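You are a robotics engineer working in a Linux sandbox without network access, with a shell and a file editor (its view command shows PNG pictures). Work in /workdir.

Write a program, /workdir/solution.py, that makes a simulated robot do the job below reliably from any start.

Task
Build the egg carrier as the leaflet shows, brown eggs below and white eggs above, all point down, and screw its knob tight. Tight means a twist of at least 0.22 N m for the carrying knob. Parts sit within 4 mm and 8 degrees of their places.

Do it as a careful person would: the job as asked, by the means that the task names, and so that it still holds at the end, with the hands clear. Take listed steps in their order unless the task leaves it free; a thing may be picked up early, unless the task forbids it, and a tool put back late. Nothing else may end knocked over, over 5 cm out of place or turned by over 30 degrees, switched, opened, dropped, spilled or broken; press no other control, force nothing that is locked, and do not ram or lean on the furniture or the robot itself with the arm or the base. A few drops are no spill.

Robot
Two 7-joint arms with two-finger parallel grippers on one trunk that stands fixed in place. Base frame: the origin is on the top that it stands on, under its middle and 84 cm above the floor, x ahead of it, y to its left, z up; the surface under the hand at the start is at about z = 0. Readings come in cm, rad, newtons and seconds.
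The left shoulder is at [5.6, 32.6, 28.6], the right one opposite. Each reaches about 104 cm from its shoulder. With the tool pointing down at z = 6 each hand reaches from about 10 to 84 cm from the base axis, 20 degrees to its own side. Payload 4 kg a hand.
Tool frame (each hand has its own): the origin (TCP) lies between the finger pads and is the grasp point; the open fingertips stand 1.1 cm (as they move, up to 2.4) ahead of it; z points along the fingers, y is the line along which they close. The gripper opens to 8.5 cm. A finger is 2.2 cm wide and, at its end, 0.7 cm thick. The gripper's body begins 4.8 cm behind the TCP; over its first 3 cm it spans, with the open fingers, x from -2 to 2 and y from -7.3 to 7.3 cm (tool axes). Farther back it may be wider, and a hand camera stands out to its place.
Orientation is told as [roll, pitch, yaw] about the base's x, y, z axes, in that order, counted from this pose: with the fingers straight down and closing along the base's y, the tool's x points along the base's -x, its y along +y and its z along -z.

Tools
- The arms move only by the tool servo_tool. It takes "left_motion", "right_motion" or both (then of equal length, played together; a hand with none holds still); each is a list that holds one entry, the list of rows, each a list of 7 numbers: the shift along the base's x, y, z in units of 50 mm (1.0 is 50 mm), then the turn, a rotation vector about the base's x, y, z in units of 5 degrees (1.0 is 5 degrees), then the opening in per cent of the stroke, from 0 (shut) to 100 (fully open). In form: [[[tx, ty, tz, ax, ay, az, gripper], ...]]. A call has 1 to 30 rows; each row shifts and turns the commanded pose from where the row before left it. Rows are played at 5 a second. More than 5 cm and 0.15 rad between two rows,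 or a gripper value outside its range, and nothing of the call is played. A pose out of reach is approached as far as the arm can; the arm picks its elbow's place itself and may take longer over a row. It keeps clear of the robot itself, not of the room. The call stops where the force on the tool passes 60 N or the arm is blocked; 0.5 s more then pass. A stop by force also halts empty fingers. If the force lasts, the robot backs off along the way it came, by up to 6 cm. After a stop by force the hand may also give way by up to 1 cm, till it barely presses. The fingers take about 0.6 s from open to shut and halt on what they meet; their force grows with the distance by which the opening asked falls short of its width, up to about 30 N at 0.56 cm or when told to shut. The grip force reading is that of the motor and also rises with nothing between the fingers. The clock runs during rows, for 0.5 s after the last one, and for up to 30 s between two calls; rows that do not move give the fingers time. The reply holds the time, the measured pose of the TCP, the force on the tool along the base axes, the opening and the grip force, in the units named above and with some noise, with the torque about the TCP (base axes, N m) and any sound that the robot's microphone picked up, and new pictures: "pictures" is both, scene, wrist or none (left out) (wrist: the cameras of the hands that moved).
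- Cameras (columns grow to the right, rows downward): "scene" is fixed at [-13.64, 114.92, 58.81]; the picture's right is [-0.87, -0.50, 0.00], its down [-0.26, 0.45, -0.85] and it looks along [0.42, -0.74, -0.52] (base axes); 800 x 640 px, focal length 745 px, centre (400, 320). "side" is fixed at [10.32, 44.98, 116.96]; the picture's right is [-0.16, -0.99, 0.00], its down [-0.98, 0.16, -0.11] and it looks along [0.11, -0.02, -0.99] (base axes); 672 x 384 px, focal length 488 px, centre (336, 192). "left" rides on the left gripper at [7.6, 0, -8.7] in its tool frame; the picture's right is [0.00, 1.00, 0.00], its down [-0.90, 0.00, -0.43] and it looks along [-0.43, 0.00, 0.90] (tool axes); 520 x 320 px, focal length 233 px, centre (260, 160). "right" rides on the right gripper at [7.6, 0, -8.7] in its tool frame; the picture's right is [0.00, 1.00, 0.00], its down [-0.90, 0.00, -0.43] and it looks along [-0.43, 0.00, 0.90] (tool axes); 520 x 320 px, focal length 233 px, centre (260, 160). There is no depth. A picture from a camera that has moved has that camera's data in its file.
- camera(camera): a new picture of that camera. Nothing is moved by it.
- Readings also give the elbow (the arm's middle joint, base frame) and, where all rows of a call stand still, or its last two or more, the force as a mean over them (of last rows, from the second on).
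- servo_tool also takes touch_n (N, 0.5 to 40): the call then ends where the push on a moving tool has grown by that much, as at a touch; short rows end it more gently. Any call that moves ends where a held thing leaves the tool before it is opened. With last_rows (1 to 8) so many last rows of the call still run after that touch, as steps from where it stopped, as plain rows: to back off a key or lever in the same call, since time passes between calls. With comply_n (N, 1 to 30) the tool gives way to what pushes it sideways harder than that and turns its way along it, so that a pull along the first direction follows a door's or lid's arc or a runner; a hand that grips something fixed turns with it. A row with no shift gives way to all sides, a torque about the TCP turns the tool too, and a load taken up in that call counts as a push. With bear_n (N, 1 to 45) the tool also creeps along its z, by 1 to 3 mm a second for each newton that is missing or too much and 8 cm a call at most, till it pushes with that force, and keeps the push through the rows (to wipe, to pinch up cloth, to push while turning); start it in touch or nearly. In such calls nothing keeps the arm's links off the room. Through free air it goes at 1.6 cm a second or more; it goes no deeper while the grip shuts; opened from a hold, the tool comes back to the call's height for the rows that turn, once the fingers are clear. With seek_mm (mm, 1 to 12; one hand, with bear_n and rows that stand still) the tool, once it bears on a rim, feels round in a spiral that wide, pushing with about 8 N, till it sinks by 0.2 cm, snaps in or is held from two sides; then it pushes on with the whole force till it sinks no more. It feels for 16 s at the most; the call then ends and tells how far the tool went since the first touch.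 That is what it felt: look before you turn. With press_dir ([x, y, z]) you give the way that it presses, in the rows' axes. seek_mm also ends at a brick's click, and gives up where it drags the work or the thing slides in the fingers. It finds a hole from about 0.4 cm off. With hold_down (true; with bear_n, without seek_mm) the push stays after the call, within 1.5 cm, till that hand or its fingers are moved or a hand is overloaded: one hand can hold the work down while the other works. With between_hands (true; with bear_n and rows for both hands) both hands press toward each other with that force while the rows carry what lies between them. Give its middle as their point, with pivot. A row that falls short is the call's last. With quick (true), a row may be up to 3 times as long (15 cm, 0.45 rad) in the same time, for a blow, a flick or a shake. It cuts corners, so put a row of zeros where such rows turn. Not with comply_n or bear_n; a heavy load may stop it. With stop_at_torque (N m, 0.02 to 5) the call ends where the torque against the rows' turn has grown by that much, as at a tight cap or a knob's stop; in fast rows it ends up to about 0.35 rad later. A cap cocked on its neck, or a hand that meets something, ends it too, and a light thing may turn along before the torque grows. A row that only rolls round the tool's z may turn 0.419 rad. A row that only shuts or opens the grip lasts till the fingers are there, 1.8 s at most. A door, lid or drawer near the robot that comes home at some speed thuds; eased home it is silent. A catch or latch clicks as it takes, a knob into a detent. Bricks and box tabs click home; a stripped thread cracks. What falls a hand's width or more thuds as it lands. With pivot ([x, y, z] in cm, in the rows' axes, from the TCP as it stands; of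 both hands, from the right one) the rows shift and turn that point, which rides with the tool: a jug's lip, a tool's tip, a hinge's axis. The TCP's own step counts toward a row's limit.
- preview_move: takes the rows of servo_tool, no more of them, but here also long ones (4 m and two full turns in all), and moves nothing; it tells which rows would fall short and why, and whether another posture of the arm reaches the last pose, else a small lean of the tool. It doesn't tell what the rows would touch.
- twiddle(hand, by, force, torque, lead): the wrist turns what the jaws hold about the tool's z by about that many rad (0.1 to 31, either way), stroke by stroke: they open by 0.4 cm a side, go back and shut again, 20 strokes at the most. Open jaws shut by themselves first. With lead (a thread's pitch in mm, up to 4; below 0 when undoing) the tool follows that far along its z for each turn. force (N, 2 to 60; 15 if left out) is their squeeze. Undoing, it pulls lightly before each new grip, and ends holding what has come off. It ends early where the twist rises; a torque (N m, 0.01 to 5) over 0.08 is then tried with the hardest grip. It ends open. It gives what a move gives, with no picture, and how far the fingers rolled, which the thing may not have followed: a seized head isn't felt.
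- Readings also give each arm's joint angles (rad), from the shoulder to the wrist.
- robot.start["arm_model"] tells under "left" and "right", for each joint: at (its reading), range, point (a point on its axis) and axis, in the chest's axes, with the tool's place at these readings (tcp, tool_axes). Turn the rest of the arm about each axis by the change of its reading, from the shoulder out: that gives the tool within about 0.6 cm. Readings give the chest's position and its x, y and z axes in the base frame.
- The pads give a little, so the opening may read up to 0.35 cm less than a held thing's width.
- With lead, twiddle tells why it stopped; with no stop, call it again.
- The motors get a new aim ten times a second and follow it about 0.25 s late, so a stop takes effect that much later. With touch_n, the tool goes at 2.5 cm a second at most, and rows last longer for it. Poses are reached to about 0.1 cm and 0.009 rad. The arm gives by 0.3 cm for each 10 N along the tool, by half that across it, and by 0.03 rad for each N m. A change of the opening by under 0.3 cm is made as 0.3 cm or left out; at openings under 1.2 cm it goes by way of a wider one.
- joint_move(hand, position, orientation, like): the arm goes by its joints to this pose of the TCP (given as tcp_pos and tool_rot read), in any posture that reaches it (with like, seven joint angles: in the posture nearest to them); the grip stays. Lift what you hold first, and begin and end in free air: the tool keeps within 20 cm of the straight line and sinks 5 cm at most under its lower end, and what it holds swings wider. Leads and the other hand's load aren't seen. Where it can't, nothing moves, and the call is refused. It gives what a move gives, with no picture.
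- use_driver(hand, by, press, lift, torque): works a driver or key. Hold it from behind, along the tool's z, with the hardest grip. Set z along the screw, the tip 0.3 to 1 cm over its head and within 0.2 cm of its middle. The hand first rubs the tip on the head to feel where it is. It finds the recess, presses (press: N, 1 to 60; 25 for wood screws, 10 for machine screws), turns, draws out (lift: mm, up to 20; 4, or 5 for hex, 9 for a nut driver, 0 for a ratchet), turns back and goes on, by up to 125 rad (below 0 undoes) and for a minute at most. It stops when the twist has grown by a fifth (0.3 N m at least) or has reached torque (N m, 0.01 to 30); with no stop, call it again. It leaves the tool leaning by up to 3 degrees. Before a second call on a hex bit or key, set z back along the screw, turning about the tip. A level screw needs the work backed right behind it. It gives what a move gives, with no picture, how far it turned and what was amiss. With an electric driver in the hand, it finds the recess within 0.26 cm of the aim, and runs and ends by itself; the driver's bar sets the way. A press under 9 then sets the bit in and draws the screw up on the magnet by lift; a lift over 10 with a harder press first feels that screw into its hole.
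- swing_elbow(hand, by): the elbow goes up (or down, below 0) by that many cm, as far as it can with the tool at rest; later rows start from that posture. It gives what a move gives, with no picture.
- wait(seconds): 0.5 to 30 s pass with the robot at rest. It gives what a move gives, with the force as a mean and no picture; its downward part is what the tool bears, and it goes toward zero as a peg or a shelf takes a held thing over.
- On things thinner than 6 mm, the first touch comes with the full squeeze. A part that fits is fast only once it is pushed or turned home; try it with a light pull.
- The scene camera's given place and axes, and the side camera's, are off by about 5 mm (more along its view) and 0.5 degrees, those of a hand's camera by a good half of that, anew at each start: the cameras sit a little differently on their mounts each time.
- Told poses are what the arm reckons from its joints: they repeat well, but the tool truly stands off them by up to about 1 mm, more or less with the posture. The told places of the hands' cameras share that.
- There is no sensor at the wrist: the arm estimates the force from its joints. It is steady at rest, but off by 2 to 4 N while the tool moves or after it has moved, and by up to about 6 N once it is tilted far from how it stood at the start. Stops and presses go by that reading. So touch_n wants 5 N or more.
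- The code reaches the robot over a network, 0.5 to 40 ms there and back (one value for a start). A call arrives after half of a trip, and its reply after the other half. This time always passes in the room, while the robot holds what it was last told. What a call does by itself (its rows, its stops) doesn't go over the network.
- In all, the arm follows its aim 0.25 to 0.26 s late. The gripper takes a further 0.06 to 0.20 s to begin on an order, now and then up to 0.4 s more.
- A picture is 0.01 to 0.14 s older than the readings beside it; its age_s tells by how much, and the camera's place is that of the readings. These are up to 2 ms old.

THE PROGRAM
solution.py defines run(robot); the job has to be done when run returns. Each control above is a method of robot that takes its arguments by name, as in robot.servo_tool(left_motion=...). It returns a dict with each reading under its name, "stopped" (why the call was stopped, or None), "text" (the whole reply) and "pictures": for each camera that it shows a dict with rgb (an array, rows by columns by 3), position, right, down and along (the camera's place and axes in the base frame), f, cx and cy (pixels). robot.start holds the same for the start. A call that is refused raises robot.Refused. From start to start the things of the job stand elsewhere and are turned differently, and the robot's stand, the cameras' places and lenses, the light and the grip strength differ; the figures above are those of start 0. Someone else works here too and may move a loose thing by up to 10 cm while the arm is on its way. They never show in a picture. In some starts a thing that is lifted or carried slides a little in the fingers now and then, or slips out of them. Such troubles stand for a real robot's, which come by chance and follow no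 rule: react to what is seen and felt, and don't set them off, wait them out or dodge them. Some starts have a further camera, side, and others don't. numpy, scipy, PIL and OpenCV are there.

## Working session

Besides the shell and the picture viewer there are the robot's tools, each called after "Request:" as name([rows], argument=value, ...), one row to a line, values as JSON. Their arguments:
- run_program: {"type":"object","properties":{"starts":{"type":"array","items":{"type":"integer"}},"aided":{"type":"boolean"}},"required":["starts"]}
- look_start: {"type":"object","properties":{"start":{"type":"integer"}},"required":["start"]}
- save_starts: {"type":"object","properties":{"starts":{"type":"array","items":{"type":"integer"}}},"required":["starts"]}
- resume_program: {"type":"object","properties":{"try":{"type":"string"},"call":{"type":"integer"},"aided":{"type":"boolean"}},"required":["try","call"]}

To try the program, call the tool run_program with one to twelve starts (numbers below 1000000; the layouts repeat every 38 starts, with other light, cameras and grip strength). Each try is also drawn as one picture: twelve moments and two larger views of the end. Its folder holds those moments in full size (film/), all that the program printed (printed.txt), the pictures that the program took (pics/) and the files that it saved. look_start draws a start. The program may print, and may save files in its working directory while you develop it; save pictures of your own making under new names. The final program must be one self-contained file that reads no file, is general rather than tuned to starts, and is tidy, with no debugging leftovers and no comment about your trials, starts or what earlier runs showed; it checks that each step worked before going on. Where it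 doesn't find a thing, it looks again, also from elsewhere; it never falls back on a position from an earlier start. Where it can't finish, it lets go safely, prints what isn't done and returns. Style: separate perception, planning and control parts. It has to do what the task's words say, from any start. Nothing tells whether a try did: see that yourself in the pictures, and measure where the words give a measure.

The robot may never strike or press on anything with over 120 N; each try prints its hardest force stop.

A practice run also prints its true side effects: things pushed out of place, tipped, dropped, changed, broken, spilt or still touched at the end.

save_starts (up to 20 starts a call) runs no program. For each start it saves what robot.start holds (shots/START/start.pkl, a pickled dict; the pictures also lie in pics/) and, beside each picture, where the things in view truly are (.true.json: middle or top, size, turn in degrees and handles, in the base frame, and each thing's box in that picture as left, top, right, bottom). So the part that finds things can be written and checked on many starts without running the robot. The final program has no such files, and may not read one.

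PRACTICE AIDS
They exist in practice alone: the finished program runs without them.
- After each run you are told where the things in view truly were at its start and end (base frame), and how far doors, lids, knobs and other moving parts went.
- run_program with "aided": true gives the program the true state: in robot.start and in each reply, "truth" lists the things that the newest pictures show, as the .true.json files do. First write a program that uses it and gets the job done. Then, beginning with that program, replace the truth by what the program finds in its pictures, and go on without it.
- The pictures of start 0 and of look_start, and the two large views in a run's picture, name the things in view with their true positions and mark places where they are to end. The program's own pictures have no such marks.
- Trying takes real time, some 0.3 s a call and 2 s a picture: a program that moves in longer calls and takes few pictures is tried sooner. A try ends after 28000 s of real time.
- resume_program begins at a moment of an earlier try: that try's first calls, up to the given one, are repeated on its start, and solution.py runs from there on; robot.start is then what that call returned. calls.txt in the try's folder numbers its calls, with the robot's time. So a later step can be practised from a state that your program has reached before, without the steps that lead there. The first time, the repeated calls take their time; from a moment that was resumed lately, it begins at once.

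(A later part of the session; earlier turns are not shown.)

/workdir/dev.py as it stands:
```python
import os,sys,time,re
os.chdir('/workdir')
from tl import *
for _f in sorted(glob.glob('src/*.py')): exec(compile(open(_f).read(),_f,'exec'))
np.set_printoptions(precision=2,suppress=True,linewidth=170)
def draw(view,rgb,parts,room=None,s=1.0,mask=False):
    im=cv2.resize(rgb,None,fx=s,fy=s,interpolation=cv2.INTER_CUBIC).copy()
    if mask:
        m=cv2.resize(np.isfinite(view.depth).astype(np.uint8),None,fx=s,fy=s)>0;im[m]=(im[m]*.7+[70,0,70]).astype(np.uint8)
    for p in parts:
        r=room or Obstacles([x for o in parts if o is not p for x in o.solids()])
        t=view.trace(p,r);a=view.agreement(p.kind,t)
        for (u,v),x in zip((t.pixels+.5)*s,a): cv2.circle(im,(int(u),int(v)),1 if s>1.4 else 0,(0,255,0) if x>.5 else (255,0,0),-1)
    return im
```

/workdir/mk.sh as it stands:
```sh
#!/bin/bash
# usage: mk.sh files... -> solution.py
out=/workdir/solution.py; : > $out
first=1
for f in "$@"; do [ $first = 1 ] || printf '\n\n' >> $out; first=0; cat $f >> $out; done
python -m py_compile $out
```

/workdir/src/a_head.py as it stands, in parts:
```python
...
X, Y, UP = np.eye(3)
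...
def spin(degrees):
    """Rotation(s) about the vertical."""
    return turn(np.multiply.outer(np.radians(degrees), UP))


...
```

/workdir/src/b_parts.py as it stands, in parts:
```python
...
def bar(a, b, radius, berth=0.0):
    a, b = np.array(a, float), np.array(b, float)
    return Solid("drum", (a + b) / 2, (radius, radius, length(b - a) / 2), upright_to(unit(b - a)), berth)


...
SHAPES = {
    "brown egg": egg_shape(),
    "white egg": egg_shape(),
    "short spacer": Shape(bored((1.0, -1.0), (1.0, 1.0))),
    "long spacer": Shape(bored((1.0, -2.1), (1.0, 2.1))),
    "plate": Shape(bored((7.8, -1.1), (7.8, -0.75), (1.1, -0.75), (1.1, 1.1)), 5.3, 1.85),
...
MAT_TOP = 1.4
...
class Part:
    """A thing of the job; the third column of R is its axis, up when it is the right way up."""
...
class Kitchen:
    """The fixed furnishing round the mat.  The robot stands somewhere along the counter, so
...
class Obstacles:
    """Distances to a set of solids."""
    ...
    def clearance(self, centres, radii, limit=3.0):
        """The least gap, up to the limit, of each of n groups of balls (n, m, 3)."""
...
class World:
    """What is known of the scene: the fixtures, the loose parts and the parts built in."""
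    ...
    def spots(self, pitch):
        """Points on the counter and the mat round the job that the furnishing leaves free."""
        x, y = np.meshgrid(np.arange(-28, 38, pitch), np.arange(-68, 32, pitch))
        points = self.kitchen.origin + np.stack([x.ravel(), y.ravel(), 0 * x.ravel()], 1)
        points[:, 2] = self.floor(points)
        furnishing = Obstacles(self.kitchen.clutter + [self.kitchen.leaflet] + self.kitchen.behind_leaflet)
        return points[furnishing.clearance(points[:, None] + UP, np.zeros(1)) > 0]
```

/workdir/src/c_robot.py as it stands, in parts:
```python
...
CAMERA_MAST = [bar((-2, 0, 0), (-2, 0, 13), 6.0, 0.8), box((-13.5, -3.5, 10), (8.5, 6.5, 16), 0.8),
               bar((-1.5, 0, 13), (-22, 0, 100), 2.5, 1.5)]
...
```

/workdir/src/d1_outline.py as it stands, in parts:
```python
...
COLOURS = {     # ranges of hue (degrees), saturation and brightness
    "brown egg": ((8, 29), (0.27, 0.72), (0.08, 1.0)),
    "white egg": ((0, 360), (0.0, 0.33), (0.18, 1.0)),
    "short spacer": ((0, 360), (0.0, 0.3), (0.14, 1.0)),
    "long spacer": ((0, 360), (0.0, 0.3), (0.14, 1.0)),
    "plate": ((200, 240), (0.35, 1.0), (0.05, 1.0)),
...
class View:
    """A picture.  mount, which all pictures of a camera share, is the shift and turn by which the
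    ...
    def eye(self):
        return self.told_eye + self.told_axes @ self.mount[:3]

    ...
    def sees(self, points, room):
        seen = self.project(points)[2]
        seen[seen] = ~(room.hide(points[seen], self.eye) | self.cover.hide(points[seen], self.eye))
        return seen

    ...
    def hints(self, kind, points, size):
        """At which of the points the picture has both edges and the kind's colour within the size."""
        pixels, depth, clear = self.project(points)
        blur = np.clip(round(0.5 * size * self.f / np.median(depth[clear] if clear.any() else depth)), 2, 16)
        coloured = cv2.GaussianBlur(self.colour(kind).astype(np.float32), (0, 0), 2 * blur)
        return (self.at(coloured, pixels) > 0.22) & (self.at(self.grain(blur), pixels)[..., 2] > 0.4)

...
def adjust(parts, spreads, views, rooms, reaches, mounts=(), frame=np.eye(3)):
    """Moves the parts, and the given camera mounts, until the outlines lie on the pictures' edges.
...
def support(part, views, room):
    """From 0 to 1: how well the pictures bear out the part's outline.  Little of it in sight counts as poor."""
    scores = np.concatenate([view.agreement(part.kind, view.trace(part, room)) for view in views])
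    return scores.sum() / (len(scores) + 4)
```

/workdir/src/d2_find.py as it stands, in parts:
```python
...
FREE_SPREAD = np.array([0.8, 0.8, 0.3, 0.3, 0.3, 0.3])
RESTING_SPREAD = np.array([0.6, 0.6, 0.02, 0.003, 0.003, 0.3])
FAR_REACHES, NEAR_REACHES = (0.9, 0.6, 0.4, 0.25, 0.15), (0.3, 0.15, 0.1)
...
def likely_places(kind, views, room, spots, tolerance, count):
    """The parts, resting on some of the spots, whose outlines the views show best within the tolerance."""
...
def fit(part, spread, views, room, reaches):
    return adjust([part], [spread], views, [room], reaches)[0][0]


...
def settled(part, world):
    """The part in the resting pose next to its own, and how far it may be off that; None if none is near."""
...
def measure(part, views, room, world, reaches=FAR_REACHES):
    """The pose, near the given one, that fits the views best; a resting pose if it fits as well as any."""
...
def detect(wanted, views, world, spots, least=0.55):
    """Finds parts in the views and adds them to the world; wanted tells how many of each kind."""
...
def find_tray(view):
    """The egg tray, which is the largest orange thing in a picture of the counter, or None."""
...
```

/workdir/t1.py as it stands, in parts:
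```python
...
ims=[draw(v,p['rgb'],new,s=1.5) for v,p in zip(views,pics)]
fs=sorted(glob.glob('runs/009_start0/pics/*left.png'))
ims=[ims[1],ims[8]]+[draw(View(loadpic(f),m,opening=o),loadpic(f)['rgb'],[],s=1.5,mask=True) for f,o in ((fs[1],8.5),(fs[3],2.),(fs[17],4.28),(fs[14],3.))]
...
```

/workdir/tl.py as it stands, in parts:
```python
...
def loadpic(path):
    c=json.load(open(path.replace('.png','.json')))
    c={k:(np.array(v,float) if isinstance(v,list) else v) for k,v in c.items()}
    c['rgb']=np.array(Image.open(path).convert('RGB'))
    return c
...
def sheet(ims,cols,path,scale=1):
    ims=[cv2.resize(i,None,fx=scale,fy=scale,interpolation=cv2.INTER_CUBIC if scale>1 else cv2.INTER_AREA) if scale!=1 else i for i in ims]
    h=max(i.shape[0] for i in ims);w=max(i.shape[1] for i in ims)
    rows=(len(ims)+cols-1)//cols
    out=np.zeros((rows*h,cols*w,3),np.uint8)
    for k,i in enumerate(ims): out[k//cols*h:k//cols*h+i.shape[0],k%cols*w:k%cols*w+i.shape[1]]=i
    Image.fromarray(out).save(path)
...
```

View /workdir/view/a.png

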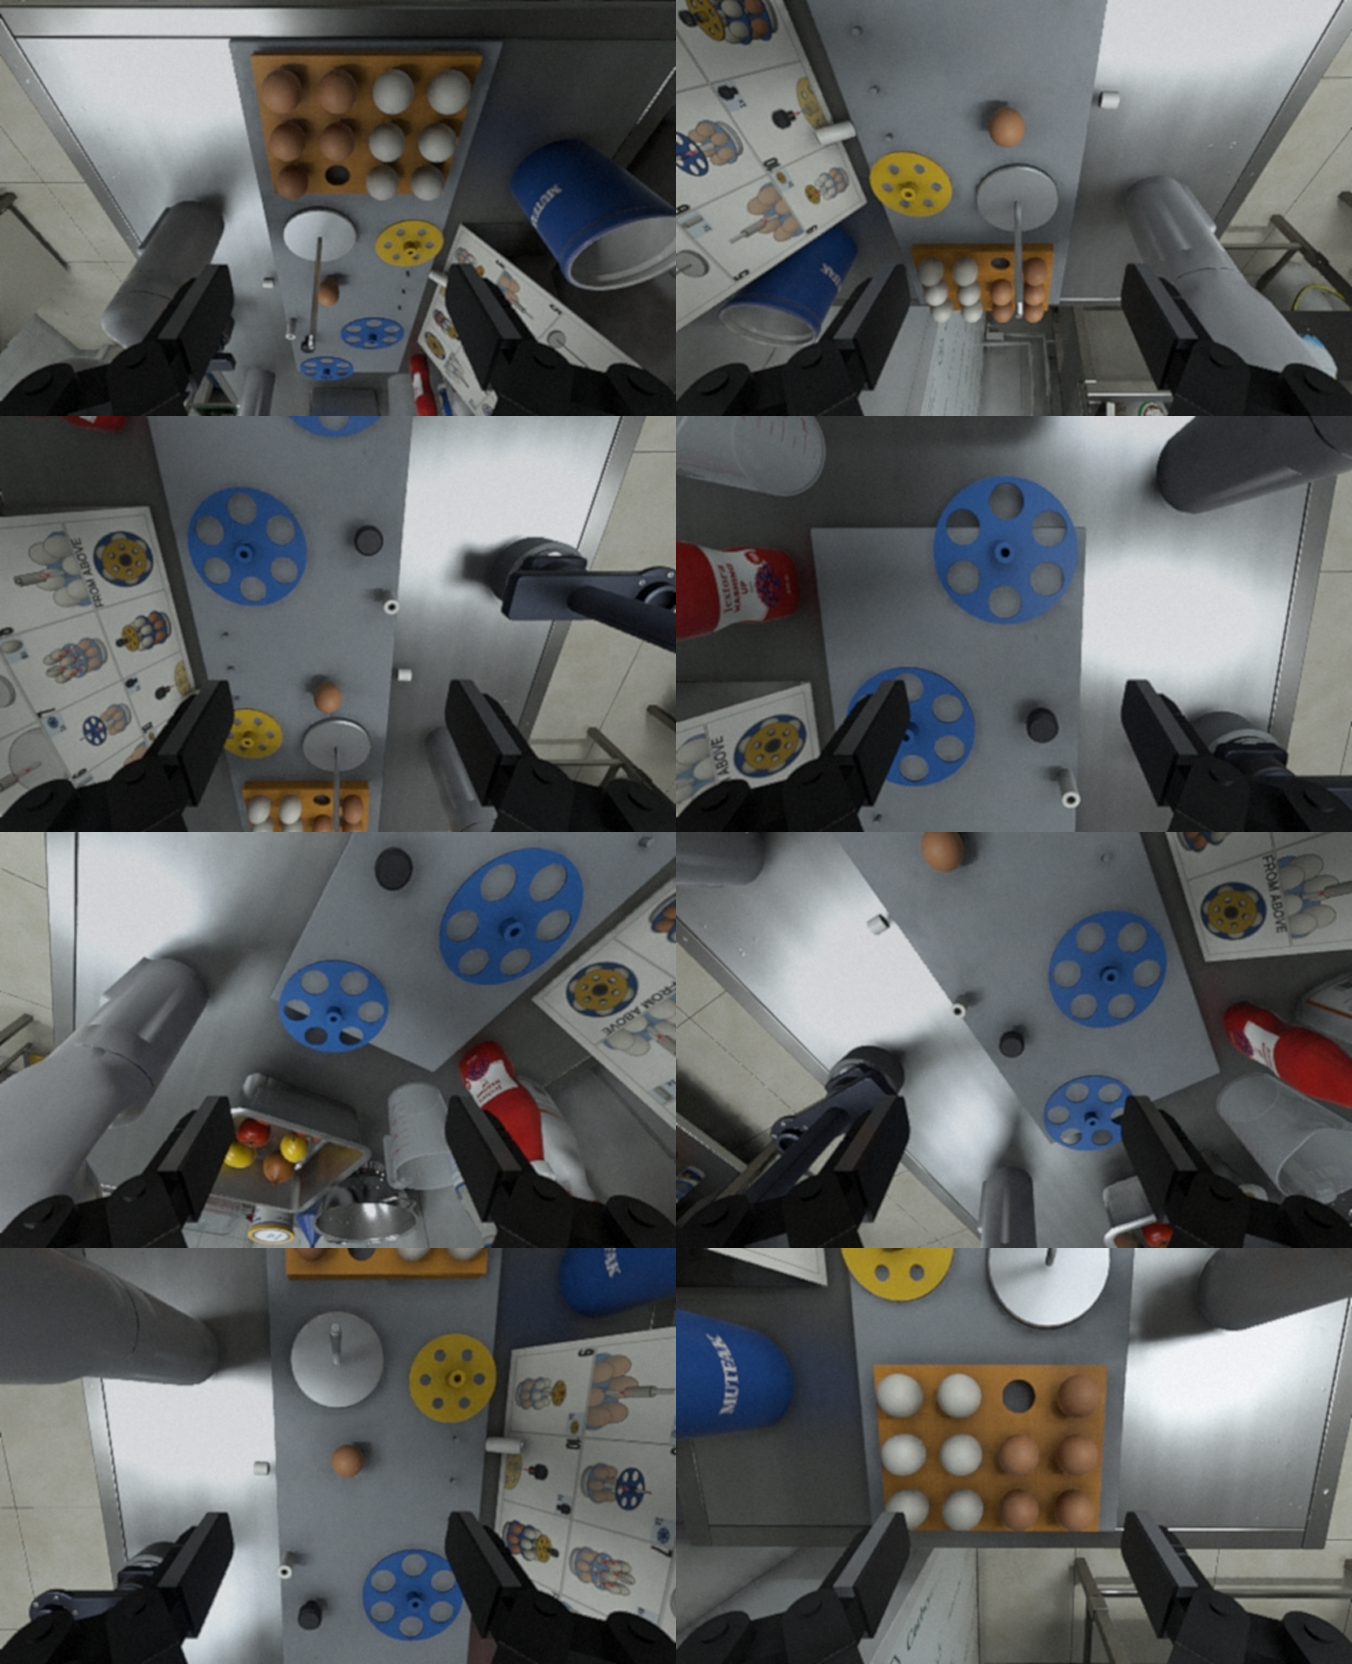

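```bash
cd /workdir && git add -A src exp *.py mk.sh >/dev/null 2>&1; git commit -qm "models, perception, routing" ; cat > t4.py <<'EOF'
from dev import *
NEEDED={"plate":2,"lid":1,"brown egg":6,"white egg":6,"knob":1,"long spacer":2,"short spacer":1}
def patch(middle,reach,pitch):
    x,y=np.meshgrid(*[np.arange(-reach,reach+1e-6,pitch)]*2)
    return middle+np.stack([x.ravel(),y.ravel(),0*x.ravel()],1)
def best_of(kind,views,room,spots,spread):
    found=[fit(p,spread,views,room,FAR_REACHES) for p in likely_places(kind,views,room,spots,.5,3)]
    print(kind,[(p.p,round(support(p,views,room),2)) for p in found])
    return max(found,key=lambda p:support(p,views,room),default=None)
def bundle(world,views,mounts,reaches):
    parts=world.parts()
    sp=[(settled(p,world) or (p,FREE_SPREAD))[1] for p in world.loose]
    sp=[RESTING_SPREAD*(1,1,1,1,1,.01),RESTING_SPREAD]+sp
    new,sd=adjust(parts,sp,views,[world.room(p) for p in parts],reaches,mounts)
    for a,b in zip(parts,new): a.p,a.R=b.p,b.R
    world.kitchen=Kitchen(world.tray)
    print('mount',mounts[0].round(3).tolist())
def go(folder,pics=None):
    t=time.time()
    sc=View(loadpic(folder+'/pics/000_scene.png'),np.zeros(6));world=World(find_tray(sc))
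    pics=pics or [loadpic(f) for f in sorted(glob.glob(folder+'/pics/*left.png'))[1:]]
    m=np.zeros(6);col=[bar((5.6,32.6,0),(5.6,32.6,30),5.5)]
    views=[View(p,m,col,8.5) for p in pics]
    print(world.tray.p)
    room=Obstacles(CAMERA_MAST)
    tray=best_of('tray',views,room,patch(world.tray.p*(1,1,0)+MAT_TOP*UP,5.6,.7),RESTING_SPREAD*(1,1,1,1,1,.01))
    world=World(tray);print(time.time()-t)
    sp=world.spots(.7);sp=sp[np.abs(sp[:,2]-MAT_TOP)<.1]
    world.stand=best_of('stand',views,world.room(),sp,RESTING_SPREAD);print(time.time()-t)
    bundle(world,views,[m],FAR_REACHES);print(time.time()-t)
    for kinds,pitch in ((('plate','lid'),.7),(('brown egg','white egg'),.5),(('knob','long spacer','short spacer'),.4)):
        detect({k:NEEDED[k] for k in kinds},views,world,world.spots(pitch));print(time.time()-t)
        bundle(world,views,[m],(.4,.25,.15));print(time.time()-t)
    for p in world.parts(): print(p.kind,p.p,round(p.lean,1),round(np.degrees(np.arctan2(p.R[1,0],p.R[0,0]))%60,1),round(support(p,views,world.room(p)),2))
    sheet([draw(v,p['rgb'],world.parts(),s=1.5) for v,p in zip(views,pics)][:4],2,'view/a.png')
go('runs/013_start10')
EOF
python t4.py
```

```text
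[34.14 49.61  2.4 ]
tray [(array([32.77, 51.06,  2.43]), np.float64(0.54))]
0.6521313190460205
stand [(array([26.61, 31.43,  2.  ]), np.float64(0.69)), (array([26.8 , 26.64,  2.  ]), np.float64(0.4)), (array([48.14, -9.02,  2.  ]), np.float64(0.28))]
3.062209367752075
mount [-0.067, 0.073, 0.063, 0.001, -0.003, 0.006]
3.2418301105499268
7.590741395950317
mount [0.059, -0.108, -0.133, 0.0, -0.006, 0.003]
8.084006547927856
13.315981149673462
mount [0.046, -0.179, -0.133, -0.001, -0.006, 0.003]
14.344089984893799
70.49323892593384
mount [0.051, -0.185, -0.131, -0.001, -0.006, 0.003]
71.97705054283142
tray [32.98 50.77  2.49] 0.6 60.0 0.73
stand [26.92 31.33  1.98] 0.2 52.9 0.79
plate [38.42 -3.61  2.66] 0.3 30.0 0.83
plate [ 26.71 -24.23   2.86] 0.8 28.6 0.75
lid [42.44 28.95  2.79] 2.0 0.1 0.75
white egg [35.94 56.81  4.96] 4.8 4.9 0.84
white egg [35.93 44.74  4.8 ] 0.2 60.0 0.82
white egg [35.93 50.83  4.91] 9.0 59.4 0.81
white egg [41.95 50.8   4.85] 11.2 59.2 0.79
brown egg [28.24 18.37  4.45] 3.2 56.6 0.73
white egg [41.95 56.8   4.85] 9.7 0.1 0.77
white egg [41.97 44.73  4.75] 0.5 59.9 0.73
brown egg [29.98 50.77  4.82] 0.3 59.9 0.62
brown egg [29.97 56.79  4.86] 0.6 59.9 0.63
brown egg [23.99 56.82  4.91] 0.4 0.2 0.57
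knob [22.73 -5.31  3.54] 0.5 0.2 0.75bash: git: command not found
```

```bash
cd /workdir && cat > t5.py <<'EOF'
exec(open('t4.py').read().replace("go('runs/013_start10')",""))
import cProfile,pstats
folder='runs/013_start10'
pics=[loadpic(f) for f in sorted(glob.glob(folder+'/pics/*left.png'))[1:]]
m=np.zeros(6);col=[bar((5.6,32.6,0),(5.6,32.6,30),5.5)]
views=[View(p,m,col,8.5) for p in pics]
mk=lambda k,*p,R=np.eye(3):Part(k,np.array(p,float),R)
world=World(mk('tray',33,50.8,2.4));world.stand=mk('stand',27,31.5,2)
world.loose=[mk('plate',38.5,-3.5,2.5,R=spin(30)),mk('plate',26.8,-24.2,2.5,R=spin(28)),mk('lid',42.5,29,2.5)]+[mk('brown egg' if x<33 else 'white egg',x,y,4.6) for x in (24,30,36,42) for y in (44.8,50.8,56.8) if (x,y)!=(30,44.8)]+[mk('brown egg',28.3,18.5,4.25)]
for i in range(2):
    for p in world.loose: q=settled(p,world)[0];p.p,p.R=q.p,q.R
    bundle(world,views,[m],FAR_REACHES)
for p in world.parts(): print(p.kind,p.p,round(p.lean,1),round(support(p,views,world.room(p)),2))
room=world.room();spots=world.spots(.4);print(len(spots));free=spots[room.clearance(spots[:, None] + 1.3 * UP, np.zeros(1)) > 0.5]
for kind in ('knob','short spacer','long spacer'):
    mid=free+UP;seen=np.array([v.sees(mid,room) for v in views]);h=np.array([v.hints(kind,mid,SHAPES[kind].radius) for v in views])
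    print(kind,((seen&h).sum(0)>.5*seen.sum(0)).sum(),seen.sum(0).mean())
pr=cProfile.Profile();pr.enable()
f=likely_places('short spacer',views,room,free,.25,6)
pr.disable();pstats.Stats(pr).sort_stats('tottime').print_stats(6)
for g in f:
    p=measure(g,views,room,world);print(g.p,g.axis,p.p,p.axis,support(p,views,room))
sheet([draw(v,p['rgb'],world.parts(),s=1.5) for v,p in zip(views,pics)][0:8:2],2,'view/a.png')
EOF
python t5.py 2>&1 | grep -v '^$' | cut -c1-170
```

```text
mount [0.046, -0.224, 0.026, -0.0, -0.006, 0.003]
mount [0.047, -0.228, 0.021, -0.0, -0.006, 0.003]
tray [32.98 50.75  2.43] 0.3 0.73
stand [26.95 31.21  1.99] 0.2 0.81
plate [38.43 -3.61  2.46] 0.1 0.83
plate [ 26.73 -24.32   2.51] 0.3 0.75
lid [42.51 28.98  2.51] 0.1 0.76
brown egg [23.93 44.75  4.6 ] 0.2 0.58
brown egg [23.97 50.73  4.67] 0.1 0.57
brown egg [23.98 56.78  4.71] 0.1 0.58
brown egg [29.97 50.73  4.65] 0.1 0.62
brown egg [29.96 56.75  4.67] 0.2 0.63
white egg [35.93 44.71  4.65] 0.2 0.83
white egg [35.93 50.74  4.69] 0.2 0.83
white egg [35.97 56.76  4.73] 0.3 0.85
white egg [41.96 44.69  4.62] 0.2 0.72
white egg [41.96 50.74  4.62] 0.2 0.81
white egg [41.96 56.77  4.63] 0.1 0.76
brown egg [28.22 18.4   4.24] 0.0 0.73
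34524
knob 13470 3.881618624558218
short spacer 12415 3.881618624558218
long spacer 12415 3.881618624558218
         92702 function calls in 5.606 seconds
   Ordered by: internal time
   List reduced from 186 to 6 due to restriction <6>
   ncalls  tottime  percall  cumtime  percall filename:lineno(function)
     4399    1.914    0.000    1.914    0.000 {method 'reduce' of 'numpy.ufunc' objects}
       72    0.506    0.007    0.760    0.011 src/d1_outline.py:157(project)
       56    0.433    0.008    3.890    0.069 src/d1_outline.py:174(traces)
      200    0.397    0.002    0.789    0.004 src/d1_outline.py:164(at)
      392    0.354    0.001    1.657    0.004 src/d1_outline.py:18(turned_outline)
[19.78 31.05  2.4 ] [1. 0. 0.] [19.82 31.06  2.52] [ 0.97  0.   -0.24] 0.37321490380791933
[19.78 32.25  2.4 ] [1. 0. 0.] [19.83 32.31  2.25] [ 0.97 -0.11 -0.23] 0.47182353795436305
[33.78 31.45  2.4 ] [1. 0. 0.] [33.93 31.96  2.4 ] [1.   0.04 0.  ] 0.38913741619881376
[-0.22 -4.15  1.  ] [0. 1. 0.] [-0.96 -3.88  1.  ] [0.2  0.98 0.  ] 0.5518269671220499
[64.58 36.25  1.  ] [0. 1. 0.] [64.83 35.87  1.  ] [-0.13  0.99  0.  ] 0.4086632281942447
[15.78 16.65  1.  ] [1. 0. 0.] [15.83 16.61  1.  ] [ 1.   -0.03 -0.  ] 0.6113262638723512
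```

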